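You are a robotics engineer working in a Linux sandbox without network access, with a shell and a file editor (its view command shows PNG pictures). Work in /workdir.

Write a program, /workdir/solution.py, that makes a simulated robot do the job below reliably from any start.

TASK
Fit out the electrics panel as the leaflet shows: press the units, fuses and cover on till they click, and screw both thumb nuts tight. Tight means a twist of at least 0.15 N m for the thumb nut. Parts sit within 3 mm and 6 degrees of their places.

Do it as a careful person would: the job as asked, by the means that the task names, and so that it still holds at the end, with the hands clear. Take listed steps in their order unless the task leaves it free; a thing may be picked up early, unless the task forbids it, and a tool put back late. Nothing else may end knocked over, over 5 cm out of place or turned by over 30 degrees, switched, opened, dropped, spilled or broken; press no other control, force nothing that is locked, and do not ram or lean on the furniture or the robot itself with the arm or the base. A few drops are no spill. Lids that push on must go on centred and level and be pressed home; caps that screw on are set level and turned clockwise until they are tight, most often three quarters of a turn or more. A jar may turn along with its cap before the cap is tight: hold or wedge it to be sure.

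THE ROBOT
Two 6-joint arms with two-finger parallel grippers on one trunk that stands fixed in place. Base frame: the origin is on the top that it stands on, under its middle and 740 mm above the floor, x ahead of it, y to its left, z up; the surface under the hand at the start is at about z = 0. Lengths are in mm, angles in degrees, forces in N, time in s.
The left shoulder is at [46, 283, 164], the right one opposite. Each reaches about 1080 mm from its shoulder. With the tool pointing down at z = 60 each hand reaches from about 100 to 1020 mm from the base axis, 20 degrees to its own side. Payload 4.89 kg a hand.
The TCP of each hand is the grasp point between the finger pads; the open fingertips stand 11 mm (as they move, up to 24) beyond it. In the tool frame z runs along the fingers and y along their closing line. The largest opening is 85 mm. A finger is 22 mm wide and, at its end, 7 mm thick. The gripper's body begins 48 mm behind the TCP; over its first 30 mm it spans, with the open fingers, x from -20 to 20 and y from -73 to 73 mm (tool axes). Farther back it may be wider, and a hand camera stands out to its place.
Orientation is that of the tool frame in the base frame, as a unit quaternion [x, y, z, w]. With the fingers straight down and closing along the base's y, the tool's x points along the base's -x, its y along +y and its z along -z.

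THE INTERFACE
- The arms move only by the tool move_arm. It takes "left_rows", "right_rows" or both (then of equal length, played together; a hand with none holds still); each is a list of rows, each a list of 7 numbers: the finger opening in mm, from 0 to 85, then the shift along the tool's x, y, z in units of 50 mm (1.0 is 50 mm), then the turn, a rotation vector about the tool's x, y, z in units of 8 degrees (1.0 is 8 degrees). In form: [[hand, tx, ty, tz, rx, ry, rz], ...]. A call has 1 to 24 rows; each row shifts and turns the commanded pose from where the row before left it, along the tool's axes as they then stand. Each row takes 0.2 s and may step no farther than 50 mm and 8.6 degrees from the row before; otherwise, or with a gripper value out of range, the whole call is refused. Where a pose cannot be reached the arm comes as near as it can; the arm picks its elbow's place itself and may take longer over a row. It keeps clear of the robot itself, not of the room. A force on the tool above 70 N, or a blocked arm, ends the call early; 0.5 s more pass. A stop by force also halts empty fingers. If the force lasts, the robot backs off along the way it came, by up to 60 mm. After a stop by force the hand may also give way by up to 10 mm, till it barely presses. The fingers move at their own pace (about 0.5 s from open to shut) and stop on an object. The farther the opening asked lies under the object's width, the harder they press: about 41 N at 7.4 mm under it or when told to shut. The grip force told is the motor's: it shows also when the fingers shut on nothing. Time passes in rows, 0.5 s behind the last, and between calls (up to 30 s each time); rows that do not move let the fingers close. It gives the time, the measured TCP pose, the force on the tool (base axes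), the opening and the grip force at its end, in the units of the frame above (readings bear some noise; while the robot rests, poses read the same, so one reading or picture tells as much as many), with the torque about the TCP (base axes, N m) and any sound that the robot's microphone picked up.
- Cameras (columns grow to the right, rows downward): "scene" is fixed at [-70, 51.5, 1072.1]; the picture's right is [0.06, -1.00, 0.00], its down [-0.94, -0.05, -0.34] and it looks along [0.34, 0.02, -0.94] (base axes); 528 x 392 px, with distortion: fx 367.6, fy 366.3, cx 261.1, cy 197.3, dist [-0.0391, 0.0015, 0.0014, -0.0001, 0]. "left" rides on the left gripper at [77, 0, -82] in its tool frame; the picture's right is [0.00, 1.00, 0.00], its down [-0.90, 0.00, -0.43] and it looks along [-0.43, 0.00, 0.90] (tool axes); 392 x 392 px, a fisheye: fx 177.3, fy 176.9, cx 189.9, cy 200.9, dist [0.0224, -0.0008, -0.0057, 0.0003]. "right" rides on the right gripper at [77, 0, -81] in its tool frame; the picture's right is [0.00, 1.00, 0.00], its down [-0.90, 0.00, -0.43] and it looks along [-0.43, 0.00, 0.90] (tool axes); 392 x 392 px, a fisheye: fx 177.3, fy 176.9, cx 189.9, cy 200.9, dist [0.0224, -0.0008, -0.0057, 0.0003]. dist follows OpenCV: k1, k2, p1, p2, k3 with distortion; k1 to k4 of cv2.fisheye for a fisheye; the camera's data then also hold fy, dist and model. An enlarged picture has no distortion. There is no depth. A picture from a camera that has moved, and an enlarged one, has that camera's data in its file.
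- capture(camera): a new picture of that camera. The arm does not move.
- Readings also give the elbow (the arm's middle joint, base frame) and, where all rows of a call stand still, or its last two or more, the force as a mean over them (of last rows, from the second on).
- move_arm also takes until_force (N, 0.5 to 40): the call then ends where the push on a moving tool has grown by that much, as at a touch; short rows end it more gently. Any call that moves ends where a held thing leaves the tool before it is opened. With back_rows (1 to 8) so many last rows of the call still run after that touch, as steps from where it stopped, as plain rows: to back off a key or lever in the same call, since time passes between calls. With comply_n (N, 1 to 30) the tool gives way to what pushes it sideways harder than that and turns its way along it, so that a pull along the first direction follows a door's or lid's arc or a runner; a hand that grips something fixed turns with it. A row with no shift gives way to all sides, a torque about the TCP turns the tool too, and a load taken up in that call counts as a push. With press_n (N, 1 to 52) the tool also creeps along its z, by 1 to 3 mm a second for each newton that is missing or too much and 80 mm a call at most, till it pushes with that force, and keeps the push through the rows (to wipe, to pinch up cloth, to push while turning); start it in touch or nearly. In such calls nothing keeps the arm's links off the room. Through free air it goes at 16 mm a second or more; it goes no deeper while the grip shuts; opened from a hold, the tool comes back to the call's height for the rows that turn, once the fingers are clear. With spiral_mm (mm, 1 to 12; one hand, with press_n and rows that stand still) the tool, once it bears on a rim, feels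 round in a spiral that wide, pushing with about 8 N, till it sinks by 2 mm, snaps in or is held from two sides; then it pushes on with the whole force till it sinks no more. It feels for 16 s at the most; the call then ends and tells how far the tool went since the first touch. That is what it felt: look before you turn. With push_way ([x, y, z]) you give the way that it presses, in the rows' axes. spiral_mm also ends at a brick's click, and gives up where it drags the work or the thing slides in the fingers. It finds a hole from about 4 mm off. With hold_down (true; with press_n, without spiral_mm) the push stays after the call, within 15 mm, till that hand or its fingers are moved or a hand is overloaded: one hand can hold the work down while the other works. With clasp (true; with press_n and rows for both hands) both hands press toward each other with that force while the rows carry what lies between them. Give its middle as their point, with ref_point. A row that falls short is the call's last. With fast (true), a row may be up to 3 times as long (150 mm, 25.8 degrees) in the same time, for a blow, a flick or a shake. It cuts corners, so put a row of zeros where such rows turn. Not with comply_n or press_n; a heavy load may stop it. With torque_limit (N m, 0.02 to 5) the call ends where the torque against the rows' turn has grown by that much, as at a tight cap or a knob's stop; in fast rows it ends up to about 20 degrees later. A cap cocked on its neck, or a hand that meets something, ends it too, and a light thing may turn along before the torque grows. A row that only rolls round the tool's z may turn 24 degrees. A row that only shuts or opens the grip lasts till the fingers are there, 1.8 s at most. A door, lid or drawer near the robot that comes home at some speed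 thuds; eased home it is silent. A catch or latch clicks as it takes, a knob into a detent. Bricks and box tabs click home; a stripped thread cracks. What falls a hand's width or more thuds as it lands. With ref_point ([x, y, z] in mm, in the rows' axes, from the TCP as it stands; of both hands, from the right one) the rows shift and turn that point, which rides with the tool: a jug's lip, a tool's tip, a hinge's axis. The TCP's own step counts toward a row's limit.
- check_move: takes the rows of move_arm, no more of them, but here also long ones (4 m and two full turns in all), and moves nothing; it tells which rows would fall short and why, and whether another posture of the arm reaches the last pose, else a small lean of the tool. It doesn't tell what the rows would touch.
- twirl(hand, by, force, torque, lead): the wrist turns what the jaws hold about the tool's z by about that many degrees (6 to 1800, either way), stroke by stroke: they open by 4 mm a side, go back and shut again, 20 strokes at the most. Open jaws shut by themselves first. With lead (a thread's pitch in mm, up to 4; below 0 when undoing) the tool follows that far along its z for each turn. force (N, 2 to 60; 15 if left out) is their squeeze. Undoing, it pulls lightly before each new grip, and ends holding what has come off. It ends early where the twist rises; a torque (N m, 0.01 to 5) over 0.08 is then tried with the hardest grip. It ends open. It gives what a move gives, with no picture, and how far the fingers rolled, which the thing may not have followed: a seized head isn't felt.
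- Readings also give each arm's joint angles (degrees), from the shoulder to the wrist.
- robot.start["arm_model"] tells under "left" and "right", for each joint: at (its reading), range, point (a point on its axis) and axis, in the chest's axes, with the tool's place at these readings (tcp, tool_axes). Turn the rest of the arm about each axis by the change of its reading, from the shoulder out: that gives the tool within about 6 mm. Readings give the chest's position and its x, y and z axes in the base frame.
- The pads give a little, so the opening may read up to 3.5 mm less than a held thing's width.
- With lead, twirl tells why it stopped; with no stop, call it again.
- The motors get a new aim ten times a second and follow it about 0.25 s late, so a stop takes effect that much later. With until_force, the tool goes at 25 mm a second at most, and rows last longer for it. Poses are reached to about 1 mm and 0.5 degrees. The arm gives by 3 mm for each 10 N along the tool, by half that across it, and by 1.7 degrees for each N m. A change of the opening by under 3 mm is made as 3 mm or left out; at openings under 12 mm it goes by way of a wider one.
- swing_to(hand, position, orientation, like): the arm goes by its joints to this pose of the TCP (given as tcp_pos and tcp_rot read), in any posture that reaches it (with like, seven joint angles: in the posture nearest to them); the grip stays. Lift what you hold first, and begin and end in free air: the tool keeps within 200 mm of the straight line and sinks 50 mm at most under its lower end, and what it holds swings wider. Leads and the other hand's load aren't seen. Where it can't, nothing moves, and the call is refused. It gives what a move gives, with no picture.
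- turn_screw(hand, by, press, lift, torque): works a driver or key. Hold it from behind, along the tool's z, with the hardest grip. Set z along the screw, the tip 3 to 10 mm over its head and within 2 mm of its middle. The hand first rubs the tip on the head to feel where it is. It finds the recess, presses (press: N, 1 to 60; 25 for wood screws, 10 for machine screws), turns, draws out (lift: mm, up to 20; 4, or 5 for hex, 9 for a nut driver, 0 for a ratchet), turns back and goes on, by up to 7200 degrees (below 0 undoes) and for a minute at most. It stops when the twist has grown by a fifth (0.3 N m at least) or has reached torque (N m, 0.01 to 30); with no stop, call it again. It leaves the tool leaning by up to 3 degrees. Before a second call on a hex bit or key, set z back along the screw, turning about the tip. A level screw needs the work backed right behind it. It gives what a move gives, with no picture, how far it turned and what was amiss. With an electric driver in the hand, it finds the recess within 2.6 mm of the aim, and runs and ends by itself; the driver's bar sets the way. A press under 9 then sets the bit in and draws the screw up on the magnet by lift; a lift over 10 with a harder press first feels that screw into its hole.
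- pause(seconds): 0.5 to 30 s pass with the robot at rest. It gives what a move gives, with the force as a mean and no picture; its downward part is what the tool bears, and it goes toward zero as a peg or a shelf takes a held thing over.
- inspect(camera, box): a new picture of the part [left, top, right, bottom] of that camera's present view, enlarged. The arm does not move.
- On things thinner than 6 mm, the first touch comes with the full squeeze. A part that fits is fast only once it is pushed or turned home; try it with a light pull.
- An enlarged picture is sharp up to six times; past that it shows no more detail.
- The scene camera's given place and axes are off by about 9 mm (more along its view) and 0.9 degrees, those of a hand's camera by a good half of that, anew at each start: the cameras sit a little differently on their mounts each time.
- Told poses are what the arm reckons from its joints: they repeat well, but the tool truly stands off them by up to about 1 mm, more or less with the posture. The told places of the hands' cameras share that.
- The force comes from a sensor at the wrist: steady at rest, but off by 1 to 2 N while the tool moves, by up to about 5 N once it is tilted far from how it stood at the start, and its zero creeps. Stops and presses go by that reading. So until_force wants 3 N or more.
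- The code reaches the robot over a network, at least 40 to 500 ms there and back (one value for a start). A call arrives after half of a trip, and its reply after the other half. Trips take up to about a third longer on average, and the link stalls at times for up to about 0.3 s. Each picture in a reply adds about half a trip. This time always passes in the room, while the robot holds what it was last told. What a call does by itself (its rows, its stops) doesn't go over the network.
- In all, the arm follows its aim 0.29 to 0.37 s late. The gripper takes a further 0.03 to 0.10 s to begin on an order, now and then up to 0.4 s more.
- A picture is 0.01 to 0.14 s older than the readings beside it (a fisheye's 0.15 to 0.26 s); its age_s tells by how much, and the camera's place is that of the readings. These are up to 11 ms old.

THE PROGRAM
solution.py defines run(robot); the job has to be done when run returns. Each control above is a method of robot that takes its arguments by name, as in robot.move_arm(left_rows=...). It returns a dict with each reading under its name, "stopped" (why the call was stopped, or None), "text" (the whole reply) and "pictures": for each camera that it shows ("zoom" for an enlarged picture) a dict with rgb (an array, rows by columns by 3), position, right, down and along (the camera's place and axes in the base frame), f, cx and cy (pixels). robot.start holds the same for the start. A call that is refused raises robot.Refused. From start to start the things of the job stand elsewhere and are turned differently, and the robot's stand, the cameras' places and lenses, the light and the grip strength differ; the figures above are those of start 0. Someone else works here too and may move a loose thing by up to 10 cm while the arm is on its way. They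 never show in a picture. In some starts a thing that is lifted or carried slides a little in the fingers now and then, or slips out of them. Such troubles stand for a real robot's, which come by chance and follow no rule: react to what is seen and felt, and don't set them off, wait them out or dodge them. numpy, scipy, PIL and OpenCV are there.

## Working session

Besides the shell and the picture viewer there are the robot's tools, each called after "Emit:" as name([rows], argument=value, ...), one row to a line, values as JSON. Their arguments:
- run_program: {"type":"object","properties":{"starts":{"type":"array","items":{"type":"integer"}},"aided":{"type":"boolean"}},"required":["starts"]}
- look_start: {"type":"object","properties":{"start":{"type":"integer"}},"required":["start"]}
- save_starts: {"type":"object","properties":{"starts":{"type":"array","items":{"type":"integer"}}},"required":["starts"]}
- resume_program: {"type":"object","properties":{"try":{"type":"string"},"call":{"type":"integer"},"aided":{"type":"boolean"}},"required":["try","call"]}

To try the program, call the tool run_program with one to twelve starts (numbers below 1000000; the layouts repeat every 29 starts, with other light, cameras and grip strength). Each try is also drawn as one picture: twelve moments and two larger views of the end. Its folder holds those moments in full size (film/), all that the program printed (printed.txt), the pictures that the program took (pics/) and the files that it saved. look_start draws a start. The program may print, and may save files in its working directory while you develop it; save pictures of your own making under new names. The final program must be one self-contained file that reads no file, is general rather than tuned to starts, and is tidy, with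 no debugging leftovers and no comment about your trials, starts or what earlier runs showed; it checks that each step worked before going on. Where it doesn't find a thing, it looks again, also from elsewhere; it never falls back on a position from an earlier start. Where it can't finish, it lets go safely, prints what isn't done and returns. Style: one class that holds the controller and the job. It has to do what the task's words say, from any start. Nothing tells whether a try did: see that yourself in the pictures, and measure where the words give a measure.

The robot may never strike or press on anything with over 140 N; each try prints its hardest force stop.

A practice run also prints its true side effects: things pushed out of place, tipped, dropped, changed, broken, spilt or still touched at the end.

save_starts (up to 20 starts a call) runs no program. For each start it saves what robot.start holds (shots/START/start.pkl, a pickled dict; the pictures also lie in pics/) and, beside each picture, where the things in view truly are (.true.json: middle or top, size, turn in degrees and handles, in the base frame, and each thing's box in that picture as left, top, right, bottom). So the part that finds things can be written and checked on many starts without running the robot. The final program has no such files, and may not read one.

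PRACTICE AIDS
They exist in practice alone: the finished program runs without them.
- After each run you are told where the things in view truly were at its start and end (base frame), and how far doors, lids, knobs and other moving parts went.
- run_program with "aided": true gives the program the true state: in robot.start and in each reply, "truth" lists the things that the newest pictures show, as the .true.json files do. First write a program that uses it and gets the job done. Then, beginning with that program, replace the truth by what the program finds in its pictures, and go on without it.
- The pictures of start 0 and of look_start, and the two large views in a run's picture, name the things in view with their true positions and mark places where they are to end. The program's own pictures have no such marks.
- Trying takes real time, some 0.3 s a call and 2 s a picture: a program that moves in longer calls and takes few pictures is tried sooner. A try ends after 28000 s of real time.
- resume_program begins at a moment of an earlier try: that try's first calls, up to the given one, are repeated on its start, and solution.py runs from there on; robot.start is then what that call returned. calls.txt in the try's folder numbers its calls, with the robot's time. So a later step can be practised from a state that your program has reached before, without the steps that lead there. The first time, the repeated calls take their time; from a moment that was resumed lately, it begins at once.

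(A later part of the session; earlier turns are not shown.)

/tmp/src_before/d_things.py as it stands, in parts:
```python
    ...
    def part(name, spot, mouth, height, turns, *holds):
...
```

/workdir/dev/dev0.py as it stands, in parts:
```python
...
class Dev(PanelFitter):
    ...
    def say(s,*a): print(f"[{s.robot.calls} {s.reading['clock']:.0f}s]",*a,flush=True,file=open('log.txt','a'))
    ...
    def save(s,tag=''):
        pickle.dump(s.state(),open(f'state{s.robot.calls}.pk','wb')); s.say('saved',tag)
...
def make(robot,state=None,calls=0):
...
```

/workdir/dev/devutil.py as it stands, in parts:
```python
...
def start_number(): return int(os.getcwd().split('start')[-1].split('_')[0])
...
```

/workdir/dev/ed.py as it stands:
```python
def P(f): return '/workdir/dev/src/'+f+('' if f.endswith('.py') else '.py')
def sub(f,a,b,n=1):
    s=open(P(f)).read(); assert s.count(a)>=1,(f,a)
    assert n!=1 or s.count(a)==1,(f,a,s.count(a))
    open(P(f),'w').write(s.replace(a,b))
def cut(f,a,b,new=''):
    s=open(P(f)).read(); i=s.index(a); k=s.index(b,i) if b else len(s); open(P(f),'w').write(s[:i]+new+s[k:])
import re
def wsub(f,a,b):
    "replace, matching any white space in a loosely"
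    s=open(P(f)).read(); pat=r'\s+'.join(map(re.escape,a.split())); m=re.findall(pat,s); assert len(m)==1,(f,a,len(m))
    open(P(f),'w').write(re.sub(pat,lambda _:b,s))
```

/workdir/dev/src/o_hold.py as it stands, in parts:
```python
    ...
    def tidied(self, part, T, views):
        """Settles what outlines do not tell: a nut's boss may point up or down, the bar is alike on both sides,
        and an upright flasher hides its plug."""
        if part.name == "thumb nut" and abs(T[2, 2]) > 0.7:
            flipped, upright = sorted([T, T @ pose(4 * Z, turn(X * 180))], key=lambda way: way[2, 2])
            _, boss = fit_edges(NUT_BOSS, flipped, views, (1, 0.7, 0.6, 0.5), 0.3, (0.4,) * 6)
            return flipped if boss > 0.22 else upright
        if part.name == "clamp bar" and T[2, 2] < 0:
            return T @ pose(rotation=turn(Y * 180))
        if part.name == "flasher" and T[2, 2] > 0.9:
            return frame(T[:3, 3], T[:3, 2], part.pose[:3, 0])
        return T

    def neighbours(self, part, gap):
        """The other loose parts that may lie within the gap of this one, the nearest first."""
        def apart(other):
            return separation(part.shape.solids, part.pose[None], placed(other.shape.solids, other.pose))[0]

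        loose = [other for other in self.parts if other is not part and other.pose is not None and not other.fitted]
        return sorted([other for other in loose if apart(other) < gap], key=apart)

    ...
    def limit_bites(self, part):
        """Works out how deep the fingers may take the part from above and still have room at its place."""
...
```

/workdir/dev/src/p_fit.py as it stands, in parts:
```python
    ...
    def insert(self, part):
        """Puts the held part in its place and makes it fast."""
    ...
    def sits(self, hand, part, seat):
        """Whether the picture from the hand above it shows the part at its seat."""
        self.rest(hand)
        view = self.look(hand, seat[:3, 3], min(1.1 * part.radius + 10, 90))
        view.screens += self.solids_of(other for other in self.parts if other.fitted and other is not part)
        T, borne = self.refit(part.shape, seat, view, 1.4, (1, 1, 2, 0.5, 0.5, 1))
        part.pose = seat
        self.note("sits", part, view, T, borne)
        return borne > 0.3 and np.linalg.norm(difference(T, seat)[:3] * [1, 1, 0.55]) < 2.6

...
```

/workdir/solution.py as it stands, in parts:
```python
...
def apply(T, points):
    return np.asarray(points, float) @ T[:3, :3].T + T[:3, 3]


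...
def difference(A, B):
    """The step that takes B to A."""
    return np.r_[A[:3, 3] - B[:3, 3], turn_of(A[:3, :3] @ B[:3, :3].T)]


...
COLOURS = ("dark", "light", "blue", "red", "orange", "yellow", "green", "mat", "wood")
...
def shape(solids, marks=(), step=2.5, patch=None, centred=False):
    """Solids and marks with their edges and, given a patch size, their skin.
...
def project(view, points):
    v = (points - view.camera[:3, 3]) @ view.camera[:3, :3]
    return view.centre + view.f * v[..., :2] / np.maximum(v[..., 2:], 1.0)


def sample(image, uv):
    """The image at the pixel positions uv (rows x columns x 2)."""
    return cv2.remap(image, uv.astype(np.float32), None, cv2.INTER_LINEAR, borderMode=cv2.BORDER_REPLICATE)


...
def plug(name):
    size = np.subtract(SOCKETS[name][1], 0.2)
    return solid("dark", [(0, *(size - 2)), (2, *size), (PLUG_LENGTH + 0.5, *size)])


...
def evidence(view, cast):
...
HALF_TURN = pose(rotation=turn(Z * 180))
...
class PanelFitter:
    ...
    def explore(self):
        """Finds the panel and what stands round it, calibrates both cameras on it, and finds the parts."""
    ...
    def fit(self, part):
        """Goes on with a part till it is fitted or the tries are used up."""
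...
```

```bash
cd /workdir/dev; grep -n "HALF_TURN =" src/*.py; grep -n -A8 "^def sample" src/*.py | cut -c1-170; cp -r src src_bak3; python - <<'EOF'
from ed import *
sub('o_hold.py','''        """Settles what outlines do not tell: a nut's boss may point up or down, the bar is alike on both sides,
        and an upright flasher hides its plug."""
''','''        """Settles what outlines do not tell: the battery may face either way, a nut's boss may point up or down,
        the bar is alike on both sides, and an upright flasher hides its plug."""
        if self.faces_back(part, T, views):
            return T @ HALF_TURN
''')
sub('o_hold.py','''    def neighbours(self, part, gap):''','''    def faces_back(self, part, T, views):
        """Whether this is the battery and the views show its red terminal at the corner opposite to that at T."""
        if part.name != "battery":
            return False
        skin, red = part.shape.skin, COLOURS.index("red")
        places = np.array([apply(way, skin.points[skin.colours == red]) for way in (T, T @ HALF_TURN)])
        here, opposite = sum(sample(evidence(view, self.cast[view.hand])[red], project(view, places)).mean(1)
                             for view in views)
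        self.say("redness", here, opposite)
        return opposite > here + 0.25

    def neighbours(self, part, gap):''')
sub('p_fit.py','''        return borne > 0.3 and np.linalg.norm(difference(T, seat)[:3] * [1, 1, 0.55]) < 2.6''','''        close = np.linalg.norm(difference(T, seat)[:3] * [1, 1, 0.55]) < 2.6
        return borne > 0.3 and close and not self.faces_back(part, T, [view])''')
EOF
cat > stub_bat0.py <<'EOF'
import sys; sys.path.insert(0,'/workdir/dev')
from dev0 import *
def run(robot):
    j=make(robot); j.patience=20
    for p in j.parts: j.limit_bites(p)
    j.explore(); j.save()
    if start_number()%4==0:   # the first look is taken for the wrong way round
        fb=j.faces_back; n=[0]
        def wrong(part,T,views):
            n[0]+=part.name=='battery'; r=fb(part,T,views); return (not r) if n[0]==1 and part.name=='battery' else r
        j.faces_back=wrong
    print('fitted',j.fit(j.parts[9]))
EOF
cp stub_bat0.py ../solution.py
```

```text
src/f_grasp.py:7:HALF_TURN = pose(rotation=turn(Z * 180))
src/b_edge.py:14:def sample(image, uv):
src/b_edge.py-15-    """The image at the pixel positions uv (rows x columns x 2)."""
src/b_edge.py-16-    return cv2.remap(image, uv.astype(np.float32), None, cv2.INTER_LINEAR, borderMode=cv2.BORDER_REPLICATE)
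src/b_edge.py-17-
src/b_edge.py-18-
src/b_edge.py-19-def in_picture(view, uv, border=4):
src/b_edge.py-20-    return np.all((uv > border) & (uv < np.array(view.rgb.shape[1::-1]) - 1 - border), -1)
src/b_edge.py-21-
src/b_edge.py-22-
```

Emit:
run_program(starts=[303,101,294,276,241,259,218,284], aided=true)

```text
start 303: the program ran to its end; ended at 192 s after 104 calls; force stops 0; side effects: none; picture: runs/065_start303/film.png
truly, at the start (base frame, mm): bike battery middle [463.0, 365.0, 58.0], turned 120.0 degrees; battery clamp bar middle [348.0, 317.0, 26.0], turned -90.0 degrees; thumb nut middle [283.0, 242.0, 19.0], turned 167.0 degrees; thumb nut middle [192.0, 254.0, 19.0], turned -145.0 degrees; red blade fuse middle [161.0, 42.0, 3.0], turned -16.0 degrees; yellow blade fuse middle [214.0, 201.0, 15.0], turned 175.0 degrees; green blade fuse middle [239.0, 411.0, 15.0], turned -20.0 degrees; fuse cover middle [233.0, -210.0, 25.0], turned -90.0 degrees; ignition unit middle [482.0, -148.0, 24.0], turned -91.0 degrees; finned regulator middle [367.0, -304.0, 25.0], turned -144.0 degrees; starter relay middle [299.0, -126.0, 26.0], turned 74.0 degrees; flasher can middle [379.0, -229.0, 27.0], turned 134.0 degrees; electrics leaflet middle [629.0, 66.0, 133.0], turned -89.0 degrees; blue work shirt middle [351.0, 593.0, 48.0], its own corners (two of the hem, then the upper outer ends) [[342.0, 687.0, 8.0], [370.0, 583.0, 6.0], [220.0, 673.0, 16.0], [410.0, 663.0, 5.0]], the middle of its top edge [318.0, 482.0, 8.0], 12% lying open; orange washing basket middle [328.0, 585.0, 43.0], turned -90.0 degrees; electrics panel middle [363.0, 55.0, 76.0], turned -90.0 degrees
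truly, at the end (base frame, mm): bike battery middle [413.0, 111.0, 78.0], turned -90.0 degrees; battery clamp bar middle [348.0, 317.0, 26.0], turned -90.0 degrees; thumb nut middle [283.0, 242.0, 19.0], turned 167.0 degrees; thumb nut middle [192.0, 254.0, 19.0], turned -145.0 degrees; red blade fuse middle [161.0, 42.0, 3.0], turned -16.0 degrees; blue blade fuse middle [212.0, 436.0, 3.0], turned -139.0 degrees; yellow blade fuse middle [214.0, 201.0, 15.0], turned 175.0 degrees; green blade fuse middle [239.0, 411.0, 15.0], turned -20.0 degrees; fuse cover middle [233.0, -210.0, 25.0], turned -90.0 degrees; ignition unit middle [482.0, -148.0, 24.0], turned -91.0 degrees; finned regulator middle [367.0, -304.0, 25.0], turned -145.0 degrees; starter relay middle [299.0, -126.0, 26.0], turned 77.0 degrees; flasher can middle [379.0, -229.0, 27.0], turned 134.0 degrees; electrics panel middle [363.0, 55.0, 76.0], turned -90.0 degrees; electrics board middle [343.0, 55.0, 11.0], turned -90.0 degrees; electrics leaflet middle [629.0, 66.0, 133.0], turned -89.0 degrees
fitted True

start 101: the program ran to its end; ended at 189 s after 101 calls; force stops 0; side effects: none; picture: runs/065_start101/film.png
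truly, at the start (base frame, mm): bike battery middle [441.0, 276.0, 58.0], turned 84.0 degrees; battery clamp bar middle [348.0, 217.0, 26.0], turned -90.0 degrees; thumb nut middle [217.0, 69.0, 19.0], turned 28.0 degrees; thumb nut middle [204.0, 335.0, 10.0], turned 19.0 degrees; red blade fuse middle [142.0, 293.0, 3.0], turned -151.0 degrees; blue blade fuse middle [158.0, 368.0, 3.0], turned 75.0 degrees; yellow blade fuse middle [221.0, -131.0, 15.0], turned 39.0 degrees; green blade fuse middle [131.0, 49.0, 3.0], turned 118.0 degrees; fuse cover middle [128.0, -201.0, 13.0], turned -54.0 degrees; ignition unit middle [481.0, -312.0, 24.0], turned 166.0 degrees; finned regulator middle [357.0, -435.0, 18.0], turned 170.0 degrees; starter relay middle [368.0, -302.0, 26.0], turned 7.0 degrees; flasher can middle [374.0, -368.0, 27.0], turned -103.0 degrees; electrics leaflet middle [633.0, 13.0, 133.0], turned -90.0 degrees; electrics panel middle [363.0, -45.0, 76.0], turned -90.0 degrees; electrics board middle [343.0, -45.0, 11.0], turned -90.0 degrees
truly, at the end (base frame, mm): bike battery middle [412.0, 10.0, 78.0], turned -90.0 degrees; battery clamp bar middle [348.0, 217.0, 26.0], turned -90.0 degrees; thumb nut middle [217.0, 69.0, 19.0], turned 28.0 degrees; thumb nut middle [204.0, 335.0, 10.0], turned 19.0 degrees; yellow blade fuse middle [221.0, -131.0, 15.0], turned 39.0 degrees; fuse cover middle [128.0, -201.0, 13.0], turned -54.0 degrees; ignition unit middle [481.0, -312.0, 24.0], turned 166.0 degrees; finned regulator middle [357.0, -435.0, 18.0], turned 170.0 degrees; starter relay middle [368.0, -302.0, 26.0], turned 4.0 degrees; flasher can middle [372.0, -368.0, 27.0], turned 176.0 degrees; electrics panel middle [363.0, -45.0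, 76.0], turned -90.0 degrees; electrics board middle [343.0, -45.0, 11.0], turned -90.0 degrees; electrics leaflet middle [633.0, 13.0, 133.0], turned -90.0 degrees
fitted True

start 294: the program ran to its end; ended at 205 s after 105 calls; force stops 0; side effects: none; picture: runs/065_start294/film.png
truly, at the start (base frame, mm): bike battery middle [441.0, 261.0, 58.0], turned 146.0 degrees; battery clamp bar middle [348.0, 217.0, 26.0], turned -90.0 degrees; thumb nut middle [205.0, 125.0, 19.0], turned -116.0 degrees; thumb nut middle [128.0, 186.0, 7.0], turned -15.0 degrees; red blade fuse middle [243.0, 59.0, 15.0], turned -40.0 degrees; blue blade fuse middle [217.0, -33.0, 15.0], turned 9.0 degrees; yellow blade fuse middle [310.0, 353.0, 3.0], turned -126.0 degrees; green blade fuse middle [131.0, 221.0, 3.0], turned -107.0 degrees; fuse cover middle [233.0, -310.0, 25.0], turned -90.0 degrees; ignition unit middle [485.0, -291.0, 24.0], turned 172.0 degrees; finned regulator middle [517.0, -389.0, 20.0], turned -11.0 degrees; starter relay middle [348.0, -307.0, 26.0], turned 71.0 degrees; flasher can middle [377.0, -451.0, 22.0], turned -76.0 degrees; electrics leaflet middle [626.0, -37.0, 133.0], turned -92.0 degrees; electrics panel middle [363.0, -45.0, 76.0], turned -90.0 degrees; electrics board middle [343.0, -45.0, 11.0], turned -90.0 degrees
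truly, at the end (base frame, mm): bike battery middle [414.0, 10.0, 78.0], turned -90.0 degrees; battery clamp bar middle [348.0, 217.0, 26.0], turned -90.0 degrees; thumb nut middle [205.0, 125.0, 19.0], turned -116.0 degrees; thumb nut middle [128.0, 186.0, 7.0], turned -15.0 degrees; red blade fuse middle [243.0, 59.0, 15.0], turned -40.0 degrees; blue blade fuse middle [217.0, -33.0, 15.0], turned 9.0 degrees; yellow blade fuse middle [310.0, 353.0, 3.0], turned -126.0 degrees; green blade fuse middle [131.0, 221.0, 3.0], turned -107.0 degrees; fuse cover middle [233.0, -310.0, 25.0], turned -90.0 degrees; ignition unit middle [485.0, -291.0, 24.0], turned 172.0 degrees; finned regulator middle [517.0, -389.0, 20.0], turned -11.0 degrees; starter relay middle [348.0, -307.0, 26.0], turned 72.0 degrees; flasher can middle [377.0, -451.0, 22.0], turned -76.0 degrees; electrics panel middle [363.0, -45.0, 76.0], turned -90.0 degrees; electrics board middle [343.0, -45.0, 11.0], turned -90.0 degrees; electrics leaflet middle [626.0, -37.0, 133.0], turned -92.0 degrees
fitted True

start 276: the program ran to its end; ended at 232 s after 139 calls; force stops 0; side effects: none; picture: runs/065_start276/film.png
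truly, at the start (base frame, mm): bike battery middle [452.0, 281.0, 58.0], turned 129.0 degrees; battery clamp bar middle [348.0, 217.0, 26.0], turned -90.0 degrees; thumb nut middle [157.0, 262.0, 7.0], turned -100.0 degrees; thumb nut middle [211.0, -89.0, 19.0], turned 108.0 degrees; red blade fuse middle [155.0, 210.0, 3.0], turned 72.0 degrees; blue blade fuse middle [211.0, 67.0, 15.0], turned -59.0 degrees; yellow blade fuse middle [183.0, 142.0, 9.0], turned -172.0 degrees; green blade fuse middle [134.0, -68.0, 3.0], turned -116.0 degrees; fuse cover middle [233.0, -310.0, 25.0], turned -90.0 degrees; ignition unit middle [394.0, -245.0, 24.0], turned -73.0 degrees; finned regulator middle [425.0, -408.0, 25.0], turned 84.0 degrees; starter relay middle [479.0, -313.0, 26.0], turned -122.0 degrees; flasher can middle [406.0, -344.0, 27.0], turned 6.0 degrees; electrics leaflet middle [632.0, -41.0, 133.0], turned -91.0 degrees; electrics panel middle [363.0, -45.0, 76.0], turned -90.0 degrees
truly, at the end (base frame, mm): bike battery middle [413.0, 10.0, 78.0], turned -90.0 degrees; battery clamp bar middle [348.0, 217.0, 26.0], turned -90.0 degrees; thumb nut middle [157.0, 262.0, 7.0], turned -100.0 degrees; thumb nut middle [211.0, -89.0, 19.0], turned 108.0 degrees; red blade fuse middle [155.0, 210.0, 3.0], turned 72.0 degrees; blue blade fuse middle [211.0, 67.0, 15.0], turned -59.0 degrees; yellow blade fuse middle [183.0, 142.0, 9.0], turned -172.0 degrees; green blade fuse middle [134.0, -68.0, 3.0], turned -116.0 degrees; fuse cover middle [233.0, -310.0, 25.0], turned -90.0 degrees; ignition unit middle [394.0, -245.0, 24.0], turned -73.0 degrees; finned regulator middle [425.0, -408.0, 25.0], turned 84.0 degrees; starter relay middle [479.0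, -313.0, 26.0], turned -123.0 degrees; flasher can middle [406.0, -344.0, 27.0], turned 6.0 degrees; electrics panel middle [363.0, -45.0, 76.0], turned -90.0 degrees; electrics board middle [343.0, -45.0, 11.0], turned -90.0 degrees; electrics leaflet middle [632.0, -41.0, 133.0], turned -91.0 degrees
battery: it does not sit right
fitted True

start 241: the program ran to its end; ended at 193 s after 98 calls; force stops 0; side effects: none; picture: runs/065_start241/film.png
truly, at the start (base frame, mm): bike battery middle [429.0, 243.0, 58.0], turned -176.0 degrees; battery clamp bar middle [298.0, 217.0, 26.0], turned -90.0 degrees; thumb nut middle [185.0, 31.0, 19.0], turned 13.0 degrees; thumb nut middle [180.0, 320.0, 19.0], turned 81.0 degrees; red blade fuse middle [126.0, 200.0, 3.0], turned 7.0 degrees; blue blade fuse middle [209.0, 232.0, 15.0], turned 14.0 degrees; yellow blade fuse middle [82.0, 9.0, 3.0], turned -173.0 degrees; green blade fuse middle [149.0, 35.0, 15.0], turned -10.0 degrees; fuse cover middle [230.0, -227.0, 25.0], turned -8.0 degrees; ignition unit middle [437.0, -245.0, 24.0], turned 2.0 degrees; finned regulator middle [461.0, -342.0, 21.0], turned -135.0 degrees; starter relay middle [338.0, -292.0, 26.0], turned -29.0 degrees; flasher can middle [331.0, -385.0, 27.0], turned -67.0 degrees; electrics leaflet middle [576.0, -14.0, 133.0], turned -92.0 degrees; electrics panel middle [313.0, -45.0, 76.0], turned -90.0 degrees; electrics board middle [293.0, -45.0, 11.0], turned -90.0 degrees
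truly, at the end (base frame, mm): bike battery middle [362.0, 10.0, 78.0], turned -90.0 degrees; battery clamp bar middle [298.0, 217.0, 26.0], turned -90.0 degrees; thumb nut middle [185.0, 31.0, 19.0], turned 13.0 degrees; thumb nut middle [180.0, 320.0, 19.0], turned 81.0 degrees; red blade fuse middle [126.0, 200.0, 3.0], turned 7.0 degrees; blue blade fuse middle [209.0, 232.0, 15.0], turned 14.0 degrees; yellow blade fuse middle [82.0, 9.0, 3.0], turned -173.0 degrees; green blade fuse middle [149.0, 35.0, 15.0], turned -10.0 degrees; fuse cover middle [230.0, -227.0, 25.0], turned -8.0 degrees; ignition unit middle [437.0, -245.0, 24.0], turned 2.0 degrees; finned regulator middle [461.0, -342.0, 21.0], turned -135.0 degrees; starter relay middle [338.0, -292.0, 26.0], turned -32.0 degrees; flasher can middle [331.0, -385.0, 27.0], turned -67.0 degrees; electrics panel middle [313.0, -45.0, 76.0], turned -90.0 degrees; electrics board middle [293.0, -45.0, 11.0], turned -90.0 degrees; electrics leaflet middle [576.0, -14.0, 133.0], turned -92.0 degrees
fitted True

start 259: the program ran to its end; ended at 172 s after 101 calls; force stops 0; side effects: none; picture: runs/065_start259/film.png
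truly, at the start (base frame, mm): bike battery middle [490.0, 267.0, 58.0], turned 48.0 degrees; battery clamp bar middle [348.0, 217.0, 26.0], turned -90.0 degrees; thumb nut middle [192.0, 80.0, 19.0], turned -116.0 degrees; thumb nut middle [137.0, 269.0, 7.0], turned -167.0 degrees; red blade fuse middle [178.0, -1.0, 3.0], turned 65.0 degrees; blue blade fuse middle [109.0, -15.0, 3.0], turned 164.0 degrees; yellow blade fuse middle [176.0, 118.0, 3.0], turned -91.0 degrees; green blade fuse middle [225.0, 316.0, 15.0], turned 94.0 degrees; fuse cover middle [154.0, -206.0, 19.0], turned -115.0 degrees; ignition unit middle [513.0, -316.0, 20.0], turned 90.0 degrees; finned regulator middle [438.0, -365.0, 35.0], turned -90.0 degrees; starter relay middle [344.0, -229.0, 26.0], turned -26.0 degrees; flasher can middle [337.0, -546.0, 15.0], turned -108.0 degrees; blue work shirt middle [490.0, 478.0, 48.0], its own corners (two of the hem, then the upper outer ends) [[489.0, 572.0, 8.0], [509.0, 466.0, 6.0], [366.0, 566.0, 16.0], [555.0, 543.0, 5.0]], the middle of its top edge [450.0, 369.0, 8.0], 12% lying open; orange washing basket middle [467.0, 471.0, 43.0], turned -94.0 degrees; electrics leaflet middle [624.0, -49.0, 133.0], turned -91.0 degrees
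truly, at the end (base frame, mm): bike battery middle [414.0, 11.0, 78.0], turned -90.0 degrees; battery clamp bar middle [348.0, 217.0, 26.0], turned -90.0 degrees; thumb nut middle [192.0, 80.0, 19.0], turned -116.0 degrees; thumb nut middle [137.0, 269.0, 7.0], turned -167.0 degrees; red blade fuse middle [178.0, -1.0, 3.0], turned 65.0 degrees; blue blade fuse middle [109.0, -15.0, 3.0], turned 164.0 degrees; yellow blade fuse middle [176.0, 118.0, 3.0], turned -91.0 degrees; green blade fuse middle [225.0, 316.0, 15.0], turned 94.0 degrees; fuse cover middle [154.0, -206.0, 19.0], turned -115.0 degrees; ignition unit middle [513.0, -316.0, 20.0], turned 90.0 degrees; finned regulator middle [438.0, -365.0, 35.0], turned -90.0 degrees; starter relay middle [344.0, -229.0, 26.0], turned -31.0 degrees; flasher can middle [337.0, -546.0, 15.0], turned -108.0 degrees; electrics panel middle [363.0, -45.0, 76.0], turned -90.0 degrees; electrics board middle [343.0, -45.0, 11.0], turned -90.0 degrees; electrics leaflet middle [624.0, -49.0, 133.0], turned -91.0 degrees
fitted True

start 218: the program ran to its end; ended at 198 s after 101 calls; force stops 0; side effects: none; picture: runs/065_start218/film.png
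truly, at the start (base frame, mm): bike battery middle [452.0, 281.0, 58.0], turned 129.0 degrees; battery clamp bar middle [348.0, 217.0, 26.0], turned -90.0 degrees; thumb nut middle [157.0, 262.0, 7.0], turned -100.0 degrees; thumb nut middle [211.0, -89.0, 19.0], turned 108.0 degrees; red blade fuse middle [155.0, 210.0, 3.0], turned 72.0 degrees; blue blade fuse middle [211.0, 67.0, 15.0], turned -59.0 degrees; yellow blade fuse middle [183.0, 142.0, 9.0], turned -172.0 degrees; green blade fuse middle [134.0, -68.0, 3.0], turned -116.0 degrees; fuse cover middle [233.0, -310.0, 25.0], turned -90.0 degrees; ignition unit middle [394.0, -245.0, 24.0], turned -73.0 degrees; finned regulator middle [425.0, -408.0, 25.0], turned 84.0 degrees; starter relay middle [479.0, -313.0, 26.0], turned -122.0 degrees; flasher can middle [406.0, -344.0, 27.0], turned 6.0 degrees; electrics leaflet middle [632.0, -41.0, 133.0], turned -91.0 degrees; electrics panel middle [363.0, -45.0, 76.0], turned -90.0 degrees
truly, at the end (base frame, mm): bike battery middle [413.0, 10.0, 78.0], turned -90.0 degrees; battery clamp bar middle [348.0, 217.0, 26.0], turned -90.0 degrees; thumb nut middle [157.0, 262.0, 7.0], turned -100.0 degrees; thumb nut middle [211.0, -89.0, 19.0], turned 108.0 degrees; red blade fuse middle [155.0, 210.0, 3.0], turned 72.0 degrees; blue blade fuse middle [211.0, 67.0, 15.0], turned -59.0 degrees; yellow blade fuse middle [183.0, 142.0, 9.0], turned -172.0 degrees; green blade fuse middle [134.0, -68.0, 3.0], turned -116.0 degrees; fuse cover middle [233.0, -310.0, 25.0], turned -90.0 degrees; ignition unit middle [394.0, -245.0, 24.0], turned -73.0 degrees; finned regulator middle [425.0, -408.0, 25.0], turned 84.0 degrees; starter relay middle [479.0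, -313.0, 26.0], turned -123.0 degrees; flasher can middle [406.0, -344.0, 27.0], turned 6.0 degrees; electrics panel middle [363.0, -45.0, 76.0], turned -90.0 degrees; electrics board middle [343.0, -45.0, 11.0], turned -90.0 degrees; electrics leaflet middle [632.0, -41.0, 133.0], turned -91.0 degrees
fitted True

start 284: the program ran to its end; ended at 244 s after 140 calls; force stops 0; side effects: none; picture: runs/065_start284/film.png
truly, at the start (base frame, mm): bike battery middle [456.0, 150.0, 58.0], turned -163.0 degrees; battery clamp bar middle [348.0, 117.0, 26.0], turned -90.0 degrees; thumb nut middle [155.0, 243.0, 7.0], turned 10.0 degrees; thumb nut middle [158.0, 100.0, 7.0], turned -37.0 degrees; red blade fuse middle [200.0, -80.0, 15.0], turned -121.0 degrees; blue blade fuse middle [170.0, 151.0, 3.0], turned -179.0 degrees; yellow blade fuse middle [206.0, -159.0, 15.0], turned -38.0 degrees; green blade fuse middle [107.0, -54.0, 3.0], turned -159.0 degrees; fuse cover middle [226.0, -354.0, 25.0], turned 3.0 degrees; ignition unit middle [485.0, -369.0, 24.0], turned 69.0 degrees; finned regulator middle [338.0, -525.0, 22.0], turned -34.0 degrees; starter relay middle [377.0, -339.0, 26.0], turned 18.0 degrees; flasher can middle [349.0, -431.0, 28.0], turned 90.0 degrees; electrics leaflet middle [634.0, -137.0, 133.0], turned -89.0 degrees; electrics panel middle [363.0, -145.0, 76.0], turned -90.0 degrees; electrics board middle [343.0, -145.0, 11.0], turned -90.0 degrees
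truly, at the end (base frame, mm): bike battery middle [413.0, -91.0, 78.0], turned -89.0 degrees; battery clamp bar middle [348.0, 117.0, 26.0], turned -90.0 degrees; thumb nut middle [155.0, 243.0, 7.0], turned 10.0 degrees; thumb nut middle [158.0, 100.0, 7.0], turned -37.0 degrees; red blade fuse middle [200.0, -80.0, 15.0], turned -121.0 degrees; blue blade fuse middle [170.0, 151.0, 3.0], turned -179.0 degrees; yellow blade fuse middle [207.0, -159.0, 15.0], turned -38.0 degrees; green blade fuse middle [107.0, -54.0, 3.0], turned -159.0 degrees; fuse cover middle [226.0, -354.0, 25.0], turned 3.0 degrees; ignition unit middle [485.0, -369.0, 24.0], turned 69.0 degrees; finned regulator middle [338.0, -525.0, 22.0], turned -34.0 degrees; starter relay middle [377.0, -339.0, 26.0], turned 16.0 degrees; flasher can middle [349.0, -431.0, 28.0], turned 90.0 degrees; electrics panel middle [363.0, -145.0, 76.0], turned -90.0 degrees; electrics board middle [343.0, -145.0, 11.0], turned -90.0 degrees; electrics leaflet middle [634.0, -137.0, 133.0], turned -89.0 degrees
battery: it does not sit right
fitted True
```

```bash
cd /workdir/runs; for d in 065_*; do echo $d $(grep redness $d/log.txt | awk '{printf "%.1f/%.1f ", $4,$5}'); done; for s in 1 8 20 27; do echo == $s; grep -v "saved\|miss\|^\[[0-9]* [0-9]*s\] p\(ad\|an\|re\)" 063_start$s/log.txt | tac | sed '/DROP/q' | tac | cut -c1-150 | head -14; ls 063_start$s/state*.pk | sed 's/.*state//' | sort -n | tr '\n' ' '; done
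```

```text
065_start101 2.5/-2.6 0.9/-0.9
065_start218 2.5/-2.6 0.9/-0.9
065_start241 2.7/-2.7 0.9/-0.9
065_start259 2.5/-2.6 0.9/-0.9
065_start276 2.5/-2.6 -0.9/0.9 2.6/-2.7 0.9/-0.9
065_start284 2.6/-2.7 -0.9/0.9 2.7/-2.7 0.9/-0.9
065_start294 2.5/-2.7 0.8/-0.9
065_start303 2.3/-2.6 0.8/-0.9
== 1
[87 144s] STOP DROP battery [ 53.  62. 259.]
[87 144s] TROUBLE RuntimeError('injected') | advance insert bring 
[102 164s] compared 8 cmp4
[102 164s] spot battery 0.51 [473.  31.  87.] err 55
[108 179s] exam battery left q0.61 [499.  17.  42.] err [0.3 0.2 1.2] tilt 95.2/95 v5
[108 179s] drag left [496.5   8.6  92.9] [-2.4  0.3 -9.7] [ -0.4 330.    0.    0.    0.    0. ]
[118 206s] dragged off [   0.9 -329.3   -1.8   -0.9    0.2    0. ] F [0.1 0.7 1.1] M [-0.02, 0.0, 0.01] op 0.0 ['the force on the tool changed by as m
[127 221s] exam battery left q0.57 [500.  25.  41.] err [-0.2 -0.6  0.3] tilt 93.5/94 v6
[127 221s] TROUBLE RuntimeError('it was not made out from close by') | advance examine 
[140 242s] compared 8 cmp7
[140 242s] spot battery 0.67 [481.   32.5  81.2] err 45
[146 258s] exam battery left q0.58 [500.  26.  42.] err [-0.  -0.5  0.6] tilt 93.6/94 v8
[146 258s] TROUBLE RuntimeError('it was not made out from close by') | advance examine 
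[159 275s] compared 8 cmp9
64.pk 85.pk 87.pk 102.pk 120.pk 127.pk 140.pk 146.pk 159.pk 181.pk 199.pk 217.pk 225.pk 239.pk 245.pk 353.pk 445.pk 475.pk 562.pk 621.pk 639.pk == 8
[159 322s] STOP DROP battery [ 49.  55. 229.]
[159 322s] TROUBLE RuntimeError('injected') | advance insert bring thud
[172 338s] compared 8 cmp13
[172 338s] spot battery NONE
[179 358s] spot battery NONE
[234 447s] compared 32 cmp14
[234 447s] spot battery NONE
[261 492s] spot battery NONE
[261 492s] spot flasher 0.79 [ 382.4 -310.7   27.1] err 9
[261 492s] TROUBLE RuntimeError('it is nowhere to be seen') | advance find_again 
[290 567s] spot battery NONE
[290 567s] TROUBLE RuntimeError('it is nowhere to be seen') | advance find_again 
[350 698s] compared 32 cmp15
[350 698s] spot battery NONE
65.pk 85.pk 87.pk 101.pk 120.pk 122.pk 135.pk 158.pk 159.pk 261.pk 290.pk 377.pk 462.pk 491.pk 575.pk 660.pk 690.pk 778.pk 869.pk 898.pk 989.pk 1081.pk == 20
[285 628s] STOP DROP battery [ 23.  94. 264.]
[285 628s] TROUBLE RuntimeError('injected') | advance insert bring thud
[299 646s] compared 8 cmp22
[299 646s] spot battery 0.45 [299.8 101.4  95. ] err 46
[305 666s] exam battery left q0.72 [304. 122.  55.] err [0.2 1.1 1.1] tilt 90.2/91 v23
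[305 666s] drag left [309.9 122.8 107.6] [  0.   0. -10.] [-18.    8.7   0.    0.    0.    0. ]
[314 701s] dragged off [17.  -9.  -1.2 -0.8 -1.   0.1] F [-2.3  2.1  2.1] M [0.02, -0.12, -0.03] op 0.0 ['the force on the tool changed by as much as 
[323 718s] exam battery left q0.73 [304. 122.  55.] err [0.7 0.5 1. ] tilt 91.1/92 v24
[323 718s] drag left [317.8 121.1 107.7] [  0.   0. -10.] [-51.3  31.1   0.   -0.   -0.  -45. ]
[332 754s] dragged off [ 56.  -20.8  -1.   -1.1  -0.5  39.8] F [-1.9  1.4  2.4] M [0.01, -0.03, -0.04] op 0.0 ['the force on the tool changed by as mu
[341 771s] exam battery left q0.75 [301. 121.  55.] err [0.3 0.4 0.7] tilt 90.3/91 v25
[341 771s] drag left [309.7 120.6 108.4] [  0.   0. -10.] [-17.9  57.3   0.    0.    0.    0. ]
[350 805s] dragged off [ 18.1 -53.7  -3.   -1.3  -0.4  -0.1] F [-0.2  1.8  0.6] M [-0.14, 0.0, -0.03] op 0.0 ['the force on the tool changed by as muc
[359 823s] exam battery left q0.73 [303. 120.  55.] err [ 0.5 -0.   0.5] tilt 89.4/90 v26
65.pk 90.pk 92.pk 106.pk 125.pk 127.pk 148.pk 169.pk 190.pk 212.pk 234.pk 257.pk 265.pk 284.pk 285.pk 299.pk 316.pk 334.pk 352.pk 370.pk 390.pk 400.pk 417.pk 426.pk 444.pk 452.pk == 27
[88 150s] STOP DROP battery [ 51.  56. 219.]
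[88 150s] TROUBLE RuntimeError('injected') | advance insert bring thud
[103 166s] compared 8 cmp4
[103 166s] spot battery 0.74 [429.8  11.   76.1] err 1
[117 198s] compared 4 cmp5
[117 198s] exam battery left q0.96 [431.  11.  77.] err [1.5 0.8 0.9] tilt 65.9/68 v6
[117 198s] TROUBLE RuntimeError('no way was found to grasp it') | advance pick plan_drag 
[130 226s] compared 4 cmp7
[130 226s] exam battery left q0.97 [431.  11.  77.] err [1.5 0.8 1. ] tilt 65.6/68 v8
[130 226s] TROUBLE RuntimeError('no way was found to grasp it') | advance pick plan_drag 
[140 251s] compared 4 cmp9
[140 251s] exam battery left q0.93 [431.  11.  77.] err [1.6 0.8 0.9] tilt 65.6/68 v10
[140 251s] TROUBLE RuntimeError('no way was found to grasp it') | advance pick plan_drag 
[149 274s] compared 4 cmp11
65.pk 86.pk 88.pk 103.pk 117.pk 130.pk 140.pk 149.pk 160.pk 169.pk 182.pk 
```

```bash
cd /workdir/dev; cat src/f_grasp.py | head -40; grep -n "def \|^[A-Z_]* =" src/a_geom.py src/c_arm.py src/m_move.py | cut -c1-170
```

```text
# ----------------------------------------------------------------------------
# Ways to hold a part. A grasp is the tool's pose in the part's frame.
# ----------------------------------------------------------------------------

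HALF_TURN = pose(rotation=turn(Z * 180))
RELEASE = 6.0  # how much wider than a part the fingers open to let go of it


def face_of(part, hold):
    """A grid over the face that a pad may press on, in the plane through the part's middle."""
    up = hold.low + (np.arange(16) + 0.5) / 16 * (hold.high - hold.low) - part.shape.size[2] / 2
    across = ((np.arange(21) + 0.5) / 21 - 0.5) * (hold.breadth or 8)
    return up[:, None, None] * Z + across[:, None] * np.cross(Z, hold.axis)


def firmness(part, hold, tools):
    """How well these grasps hold: more for a large patch under the pads, less for one beside the part's middle."""
    inside = np.einsum("nij,abj->nabi", np.linalg.inv(tools)[:, :3], np.insert(face_of(part, hold), 3, 1, axis=2))
    aside = inside[..., 0]
    under = (np.abs(aside) < 11) & (inside[..., 2] < tip_reach(hold.width))
    if not hold.breadth:
        under &= under.all(2, keepdims=True)
    area = under.mean((1, 2)) * (hold.high - hold.low) * (hold.breadth or 8)
    lever = np.sum(aside * under,
                   (1, 2)) / (under.sum((1, 2)) + 1e-9) + np.einsum("ni,ni->n", tools[:, :3, 0], tools[:, :3, 3])
    return np.where(area > 14, 0.5 * np.log(area.clip(1, 400) / 400) - np.abs(lever) / 25, -np.inf)


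def grasps_of(part, hold, way, centred=False):
    """Grasps by a pair of faces with the fingers along the way, at all depths and places that hold."""
    R = frame((0, 0, 0), way, np.cross(hold.axis, way))[:3, :3]
    aside, _, along = (face_of(part, hold).reshape(-1, 3) @ R).T
    bites = [bite for bite in np.geomspace(3.5, 28, 14) if bite < np.ptp(along) + 6]
    places = [0] if centred else aside.mean() + np.linspace(-1, 1, 15) * min(np.ptp(aside) / 2 + 8, 35)
    tools = np.array([pose(R @ (s, 0, along.min() + bite - tip_reach(hold.width)), R) for bite in bites
                      for s in places])
    worth = firmness(part, hold, tools) - 0.5 * np.maximum(5 - np.repeat(bites, len(places)), 0)
    return Record(hold=hold, tools=tools[worth > -np.inf], worth=worth[worth > -np.inf])
src/a_geom.py:27:def unit(v):
src/a_geom.py:32:def pose(position=(0, 0, 0), rotation=np.eye(3)):
src/a_geom.py:38:def turn(vector):
src/a_geom.py:43:def turn_of(R):
src/a_geom.py:48:def angle_between(a, b):
src/a_geom.py:52:def frame(position, z, x):
src/a_geom.py:59:def inverse(T):
src/a_geom.py:63:def apply(T, points):
src/a_geom.py:67:def moved(T, shift):
src/a_geom.py:72:def nudged(T, step):
src/a_geom.py:77:def difference(A, B):
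src/a_geom.py:82:def between(A, B, share):
src/a_geom.py:86:def backed(T, distance):
src/a_geom.py:91:def pointing_down(position, yaw=0.0):
src/a_geom.py:99:COLOURS = ("dark", "light", "blue", "red", "orange", "yellow", "green", "mat", "wood")
src/a_geom.py:100:DIRECTIONS = np.array([[np.sqrt(1 - z * z) * np.cos(2.4 * i), np.sqrt(1 - z * z) * np.sin(2.4 * i), z]
src/a_geom.py:104:def outline(sides):
src/a_geom.py:111:def solid(colour, rings, at=(0, 0), sides=4, rounding=0.0, chamfer=0.0):
src/a_geom.py:125:def box(colour, size, z, at=(0, 0), rounding=0.0):
src/a_geom.py:129:def drum(colour, diameter, z, at=(0, 0), rounding=0.0, sides=20):
src/a_geom.py:133:def mark(size, z, at=(0, 0), sides=4, facing=1, colour=None):
src/a_geom.py:139:def placed(solids, T):
src/a_geom.py:146:def gaps(points, solids):
src/a_geom.py:155:def separation(solids, poses, others):
src/a_geom.py:157:    def beyond(faces, T, bodies):
src/a_geom.py:165:    def edge_ways(s):
src/a_geom.py:169:    def across_edges(mine, T, theirs):
src/a_geom.py:176:    def least(T):
src/a_geom.py:189:def heights(points, solids):
src/a_geom.py:201:def hidden(points, eye, solids, margin=-0.3):
src/a_geom.py:214:def edges_of(solids, marks, step):
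src/a_geom.py:238:def edge_trust(edges, rays):
src/a_geom.py:246:def sketch_of(solids, marks, step):
src/a_geom.py:257:def skin_of(solids, marks, step):
src/a_geom.py:284:def shape(solids, marks=(), step=2.5, patch=None, centred=False):
src/c_arm.py:7:HANDS = ("left", "right")
src/c_arm.py:8:OTHER = {"left": "right", "right": "left"}
src/c_arm.py:9:SIDE = {"left": 1.0, "right": -1.0}
src/c_arm.py:10:ARM_BASE = np.array([60.0, 420.0, 163.9])
src/c_arm.py:12:JOINT_RANGE = np.array([[-166, 166], [-90, 108], [14, 160], [-62, 269], [12, 166], [-171, 171]], float)
src/c_arm.py:13:JOINT_SWING = np.array([12.0, 12.0, 8.0, 5.0, 4.0, 3.0])  # mm that a degree of each joint moves the hand
src/c_arm.py:15:LEAST_REACH = 120.0  # with the wrist nearer to the base's axis the arm may flip over
src/c_arm.py:16:TRAVEL_HEIGHT = 135.0  # clears any loose thing, wherever it may have been moved
src/c_arm.py:17:NO_BALLS = np.zeros((0, 4))
src/c_arm.py:18:RESTING = np.array([-32.0, -15.0, 105.0, 90.0, 90.0, 0.0])
src/c_arm.py:19:STOWED = np.array([122.0, -15.0, 50.0, 35.0, 90.0, 60.0])
src/c_arm.py:20:ROOM = [box("mat", (3000, 3000), (-50, 0)), box("light", (3000, 100), (0, 2000), (0, 950)),
src/c_arm.py:22:UNSEEN = [box("dark", (800, 1400), (0, 160), (600, 0)), box("dark", (500, 1000), (0, 275), (750, 0))]
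src/c_arm.py:23:STAND = ([drum("dark", 112, (0, 60), sides=12), drum("dark", 90, (60, 85), sides=12),
src/c_arm.py:28:GUARDED = [solid("dark", [(z, 2 * r, 2 * r) for z, r in rings], ARM_BASE[:2] * [1, s], 32) for s in (1, -1)
src/c_arm.py:33:def arm_links(hand, joints):
src/c_arm.py:56:def wrist_reach(joints):
src/c_arm.py:61:def solve_arm(hand, T):
src/c_arm.py:88:def tip_reach(opening):
src/c_arm.py:93:def beam(start, end, width, thickness, pieces):
src/c_arm.py:101:def gripper(opening):
src/c_arm.py:118:def fingers(opening, width):
src/c_arm.py:125:def pad_shape(opening):
src/c_arm.py:133:def hand_balls(opening):
src/c_arm.py:141:def arm_balls(hand, joints, extra):
src/c_arm.py:149:def shaded(points, eye, middles, radii):
src/c_arm.py:156:def camera_pose(picture):
src/c_arm.py:160:def fisheye_window(lens, ray, radius):
src/m_move.py:6:    def __init__(self, robot):
src/m_move.py:25:    def tool(self, hand):
src/m_move.py:28:    def joints(self, hand):
src/m_move.py:31:    def opening(self, hand):
src/m_move.py:34:    def force(self, hand):
src/m_move.py:37:    def call(self, control, **arguments):
src/m_move.py:45:    def take_aim(self, hand):
src/m_move.py:50:    def follow(self, hand, poses, **options):
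src/m_move.py:64:    def line(self, A, B, step=48.0):
src/m_move.py:69:    def travel(self, hand, poses, exact):
src/m_move.py:84:    def slide(self, hand, T, step=48.0, exact=4.0):
src/m_move.py:87:    def rest(self, hand, rows=2):
src/m_move.py:90:    def grip(self, hand, opening):
src/m_move.py:95:    def feel(self, hand, T, force=4.0, step=2.0):
src/m_move.py:103:    def obstacles(self, but=None, near=None):
src/m_move.py:108:    def solids_of(self, parts):
src/m_move.py:113:    def screens(self, part, point):
src/m_move.py:118:    def load_balls(self, hand):
src/m_move.py:124:    def room(self, hand, joints, balls, solids, other=None):
src/m_move.py:137:    def route(self, hand, goal):
src/m_move.py:143:        def clear(joints, wanted):
src/m_move.py:151:        def leg(a, b):
src/m_move.py:182:    def go(self, hand, T, opening=None, exact=4.0):
src/m_move.py:200:    def park(self, hand, joints=RESTING):
src/m_move.py:204:    def make_room(self, hand, point):
src/m_move.py:216:    def look(self, hand, point, radius):
src/m_move.py:226:    def arms_in_view(self, hand, joints):
src/m_move.py:231:    def camera_at(self, hand, position, yaw):
```

```bash
cd /workdir/runs; grep -h -A3 "\] raise " 063_*/log.txt | cut -c1-170 | head -30; grep -l "\] raise " 063_*/log.txt; grep -h "felt" 065_start303/log.txt | cut -c1-200; sed -n 88,132p ../dev/src/c_arm.py; sed -n 37,102p ../dev/src/m_move.py
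```

```text
[245 519s] raise right [216.8 159.6  53.7] [ 1.3 -0.4 -9.9] [ 9.6 -2.6  1.4] [19.4 -5.2 32.6 16.8 62.8  0. ]
[252 549s] at terminal off [ 1.9 -0.6  0.9  0.2 -0.   0.1] F [-2.   0.2 -0.4] M [-0.02, 0.01, 0.06] op 28.0 []
[253 551s] gripped off [ 2.2 -0.6  1.   0.2 -0.   0.3] F [-0.5  0.4 -0.6] M [-0.09, -0.02, 0.04] op 14.3 []
[255 558s] raised off [ 0.5 -0.3 -2.8 -0.2 -0.5  0.4] F [ 1.3 -3.1 -6.8] M [0.16, 0.04, -0.26] op 14.0 []
063_start20/log.txt
[100 188s] felt off [-0.2  0.   0.5 -0.2 -0.1 -0.1] F [ 0.6 -0.4 -5.3] M [-0.03, 0.03, 0.02] op 46.0 ['the force on the tool changed by as much as was asked']
def tip_reach(opening):
    """How far the fingertips stand beyond the TCP; they move on an arc."""
    return np.sqrt(57.15 ** 2 - (opening / 2 - 4.93) ** 2) - 32.75


def beam(start, end, width, thickness, pieces):
    """A link of the gripper between two points (y, z) of the tool frame, in pieces for closer tests."""
    a, b = np.r_[0, start], np.r_[0, end]
    cuts = np.linspace(-thickness / 2, np.linalg.norm(b - a) + thickness / 2, pieces + 1)
    return placed([box("dark", (width, thickness), z) for z in zip(cuts, cuts[1:])], frame(a, b - a, X))


@functools.cache
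def gripper(opening):
    """The solids of a hand in its tool frame: two pads, their carriers, the links, and four for body and camera."""
    inner, tip = opening / 2, tip_reach(opening)
    pivot = np.array([inner + 7.5, tip - 44.5])
    swing = np.radians(46) * (1 - opening / 85)
    knuckle = np.array([30.6 + 32 * np.cos(swing - 0.13), -84 + 32 * np.sin(swing - 0.13)])
    solids = [box("light", (22, 7.4), (tip - 37.5, tip), (0, s * (inner + 3.7))) for s in (1, -1)]
    solids += [box("dark", (16, 8), (tip - 40, tip - 7), (0, s * (inner + 10.5))) for s in (1, -1)]
    for s in (1, -1):
        heel = (pivot + [18, -6.5]) * [s, 1]
        solids += (beam(pivot * [s, 1], heel, 28, 12, 1) + beam((13.2 * s, -78), pivot * [s, 1], 39, 12, 2)
                   + beam(heel, knuckle * [s, 1], 28, 13, 3))
    return solids + [solid("dark", [(-100, 75, 85), (-63, 36, 62)]), drum("dark", 84, (-200, -100), sides=12),
                     box("dark", (18, 35), (-128, -82), (-45, 0)), box("dark", (66, 30), (-122, -80), (68, 0))]


@functools.cache
def fingers(opening, width):
    """The solids of a hand whose pads fill the room that they sweep in shutting to the width."""
    span, tip = (opening - width) / 2 + 7.4, tip_reach(width)
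    return [box("light", (22, span), (tip - 37.5, tip), (0, s * (width + span) / 2))
            for s in (1, -1)] + gripper(opening)[2:]


def pad_shape(opening):
    """The two pads as they look: a light plate under dark rubber, rounded at the tip."""
    inner, tip = opening / 2 + 0.1, tip_reach(opening)
    profile = ((37.5, 22), (4.7, 22), (1.4, 19.2), (0, 12.6))
    return shape([solid(colour, [(tip - back, width, b - a) for back, width in profile], (0, s * (inner + (a + b) / 2)))
                  for s in (1, -1) for colour, a, b in (("dark", 0, 1.45), ("light", 1.45, 6.6))], step=1)


    def call(self, control, **arguments):
        try:
            self.reading = getattr(self.robot, control)(**arguments)
        except self.robot.Refused as refusal:
            raise RuntimeError(f"{control} was refused: {refusal}") from refusal
        self.clicked |= any(sound in str(self.reading.get("heard")) for sound in ("snap", "click"))
        return self.reading

    def take_aim(self, hand):
        """After a call that ended by feel, the aim is where the tool would spring to without its load."""
        T = self.tool(hand)
        self.aim[hand] = moved(T, -T[:3, :3] @ (self.force(hand) @ T[:3, :3] * [0.15, 0.15, 0.3]))

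    def follow(self, hand, poses, **options):
        """Plays the poses as rows. Returns why that stopped, or None."""
        for first in range(0, len(poses), 24):
            some = poses[first:first + 24]
            steps = [inverse(A) @ B for A, B in zip([self.aim[hand]] + some, some)]
            rows = [np.r_[self.jaws[hand], step[:3, 3] / 50, turn_of(step) / 8].tolist() for step in steps]
            stopped = self.call("move_arm", **{hand + "_rows": rows}, **options)["stopped"]
            self.aim[hand] = some[-1]
            if stopped or "press_n" in options:
                self.take_aim(hand)
            if stopped:
                return stopped
        return None

    def line(self, A, B, step=48.0):
        change = difference(B, A)
        count = int(max(np.linalg.norm(change[:3]) / step, np.linalg.norm(change[3:]) / min(8.0, step / 3))) + 1
        return [nudged(A, change * (i + 1) / count) for i in range(count)]

    def travel(self, hand, poses, exact):
        """Moves through free air. If it has to be exact, what is left over at the end is made up for."""
        goal = poses[-1]
        for _ in range(3):
            stopped = self.follow(hand, poses + [goal] * (exact < 2))
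            if stopped:
                raise RuntimeError(f"the {hand} hand was stopped: {stopped}")
            miss = difference(goal, self.tool(hand))
            if max(np.linalg.norm(miss[:3]), np.linalg.norm(miss[3:])) <= exact:
                return
            self.aim[hand] = self.tool(hand)
            poses = self.line(self.aim[hand], goal)
        if np.linalg.norm(miss[:3]) > exact + 4:
            raise RuntimeError(f"the {hand} hand falls short")

    def slide(self, hand, T, step=48.0, exact=4.0):
        self.travel(hand, self.line(self.aim[hand], T, step), exact)

    def rest(self, hand, rows=2):
        self.follow(hand, [self.aim[hand]] * rows)

    def grip(self, hand, opening):
        self.jaws[hand] = float(np.clip(opening, 0, 85))
        self.rest(hand, 1)
        return self.opening(hand)

    def feel(self, hand, T, force=4.0, step=2.0):
        """Goes toward T till it touches something. Tells whether it did."""
        return self.follow(hand, self.line(self.aim[hand], T, step), until_force=force) is not None

    # ------------------------------------------------------------------------
    # Keeping clear of things
    # ------------------------------------------------------------------------
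```

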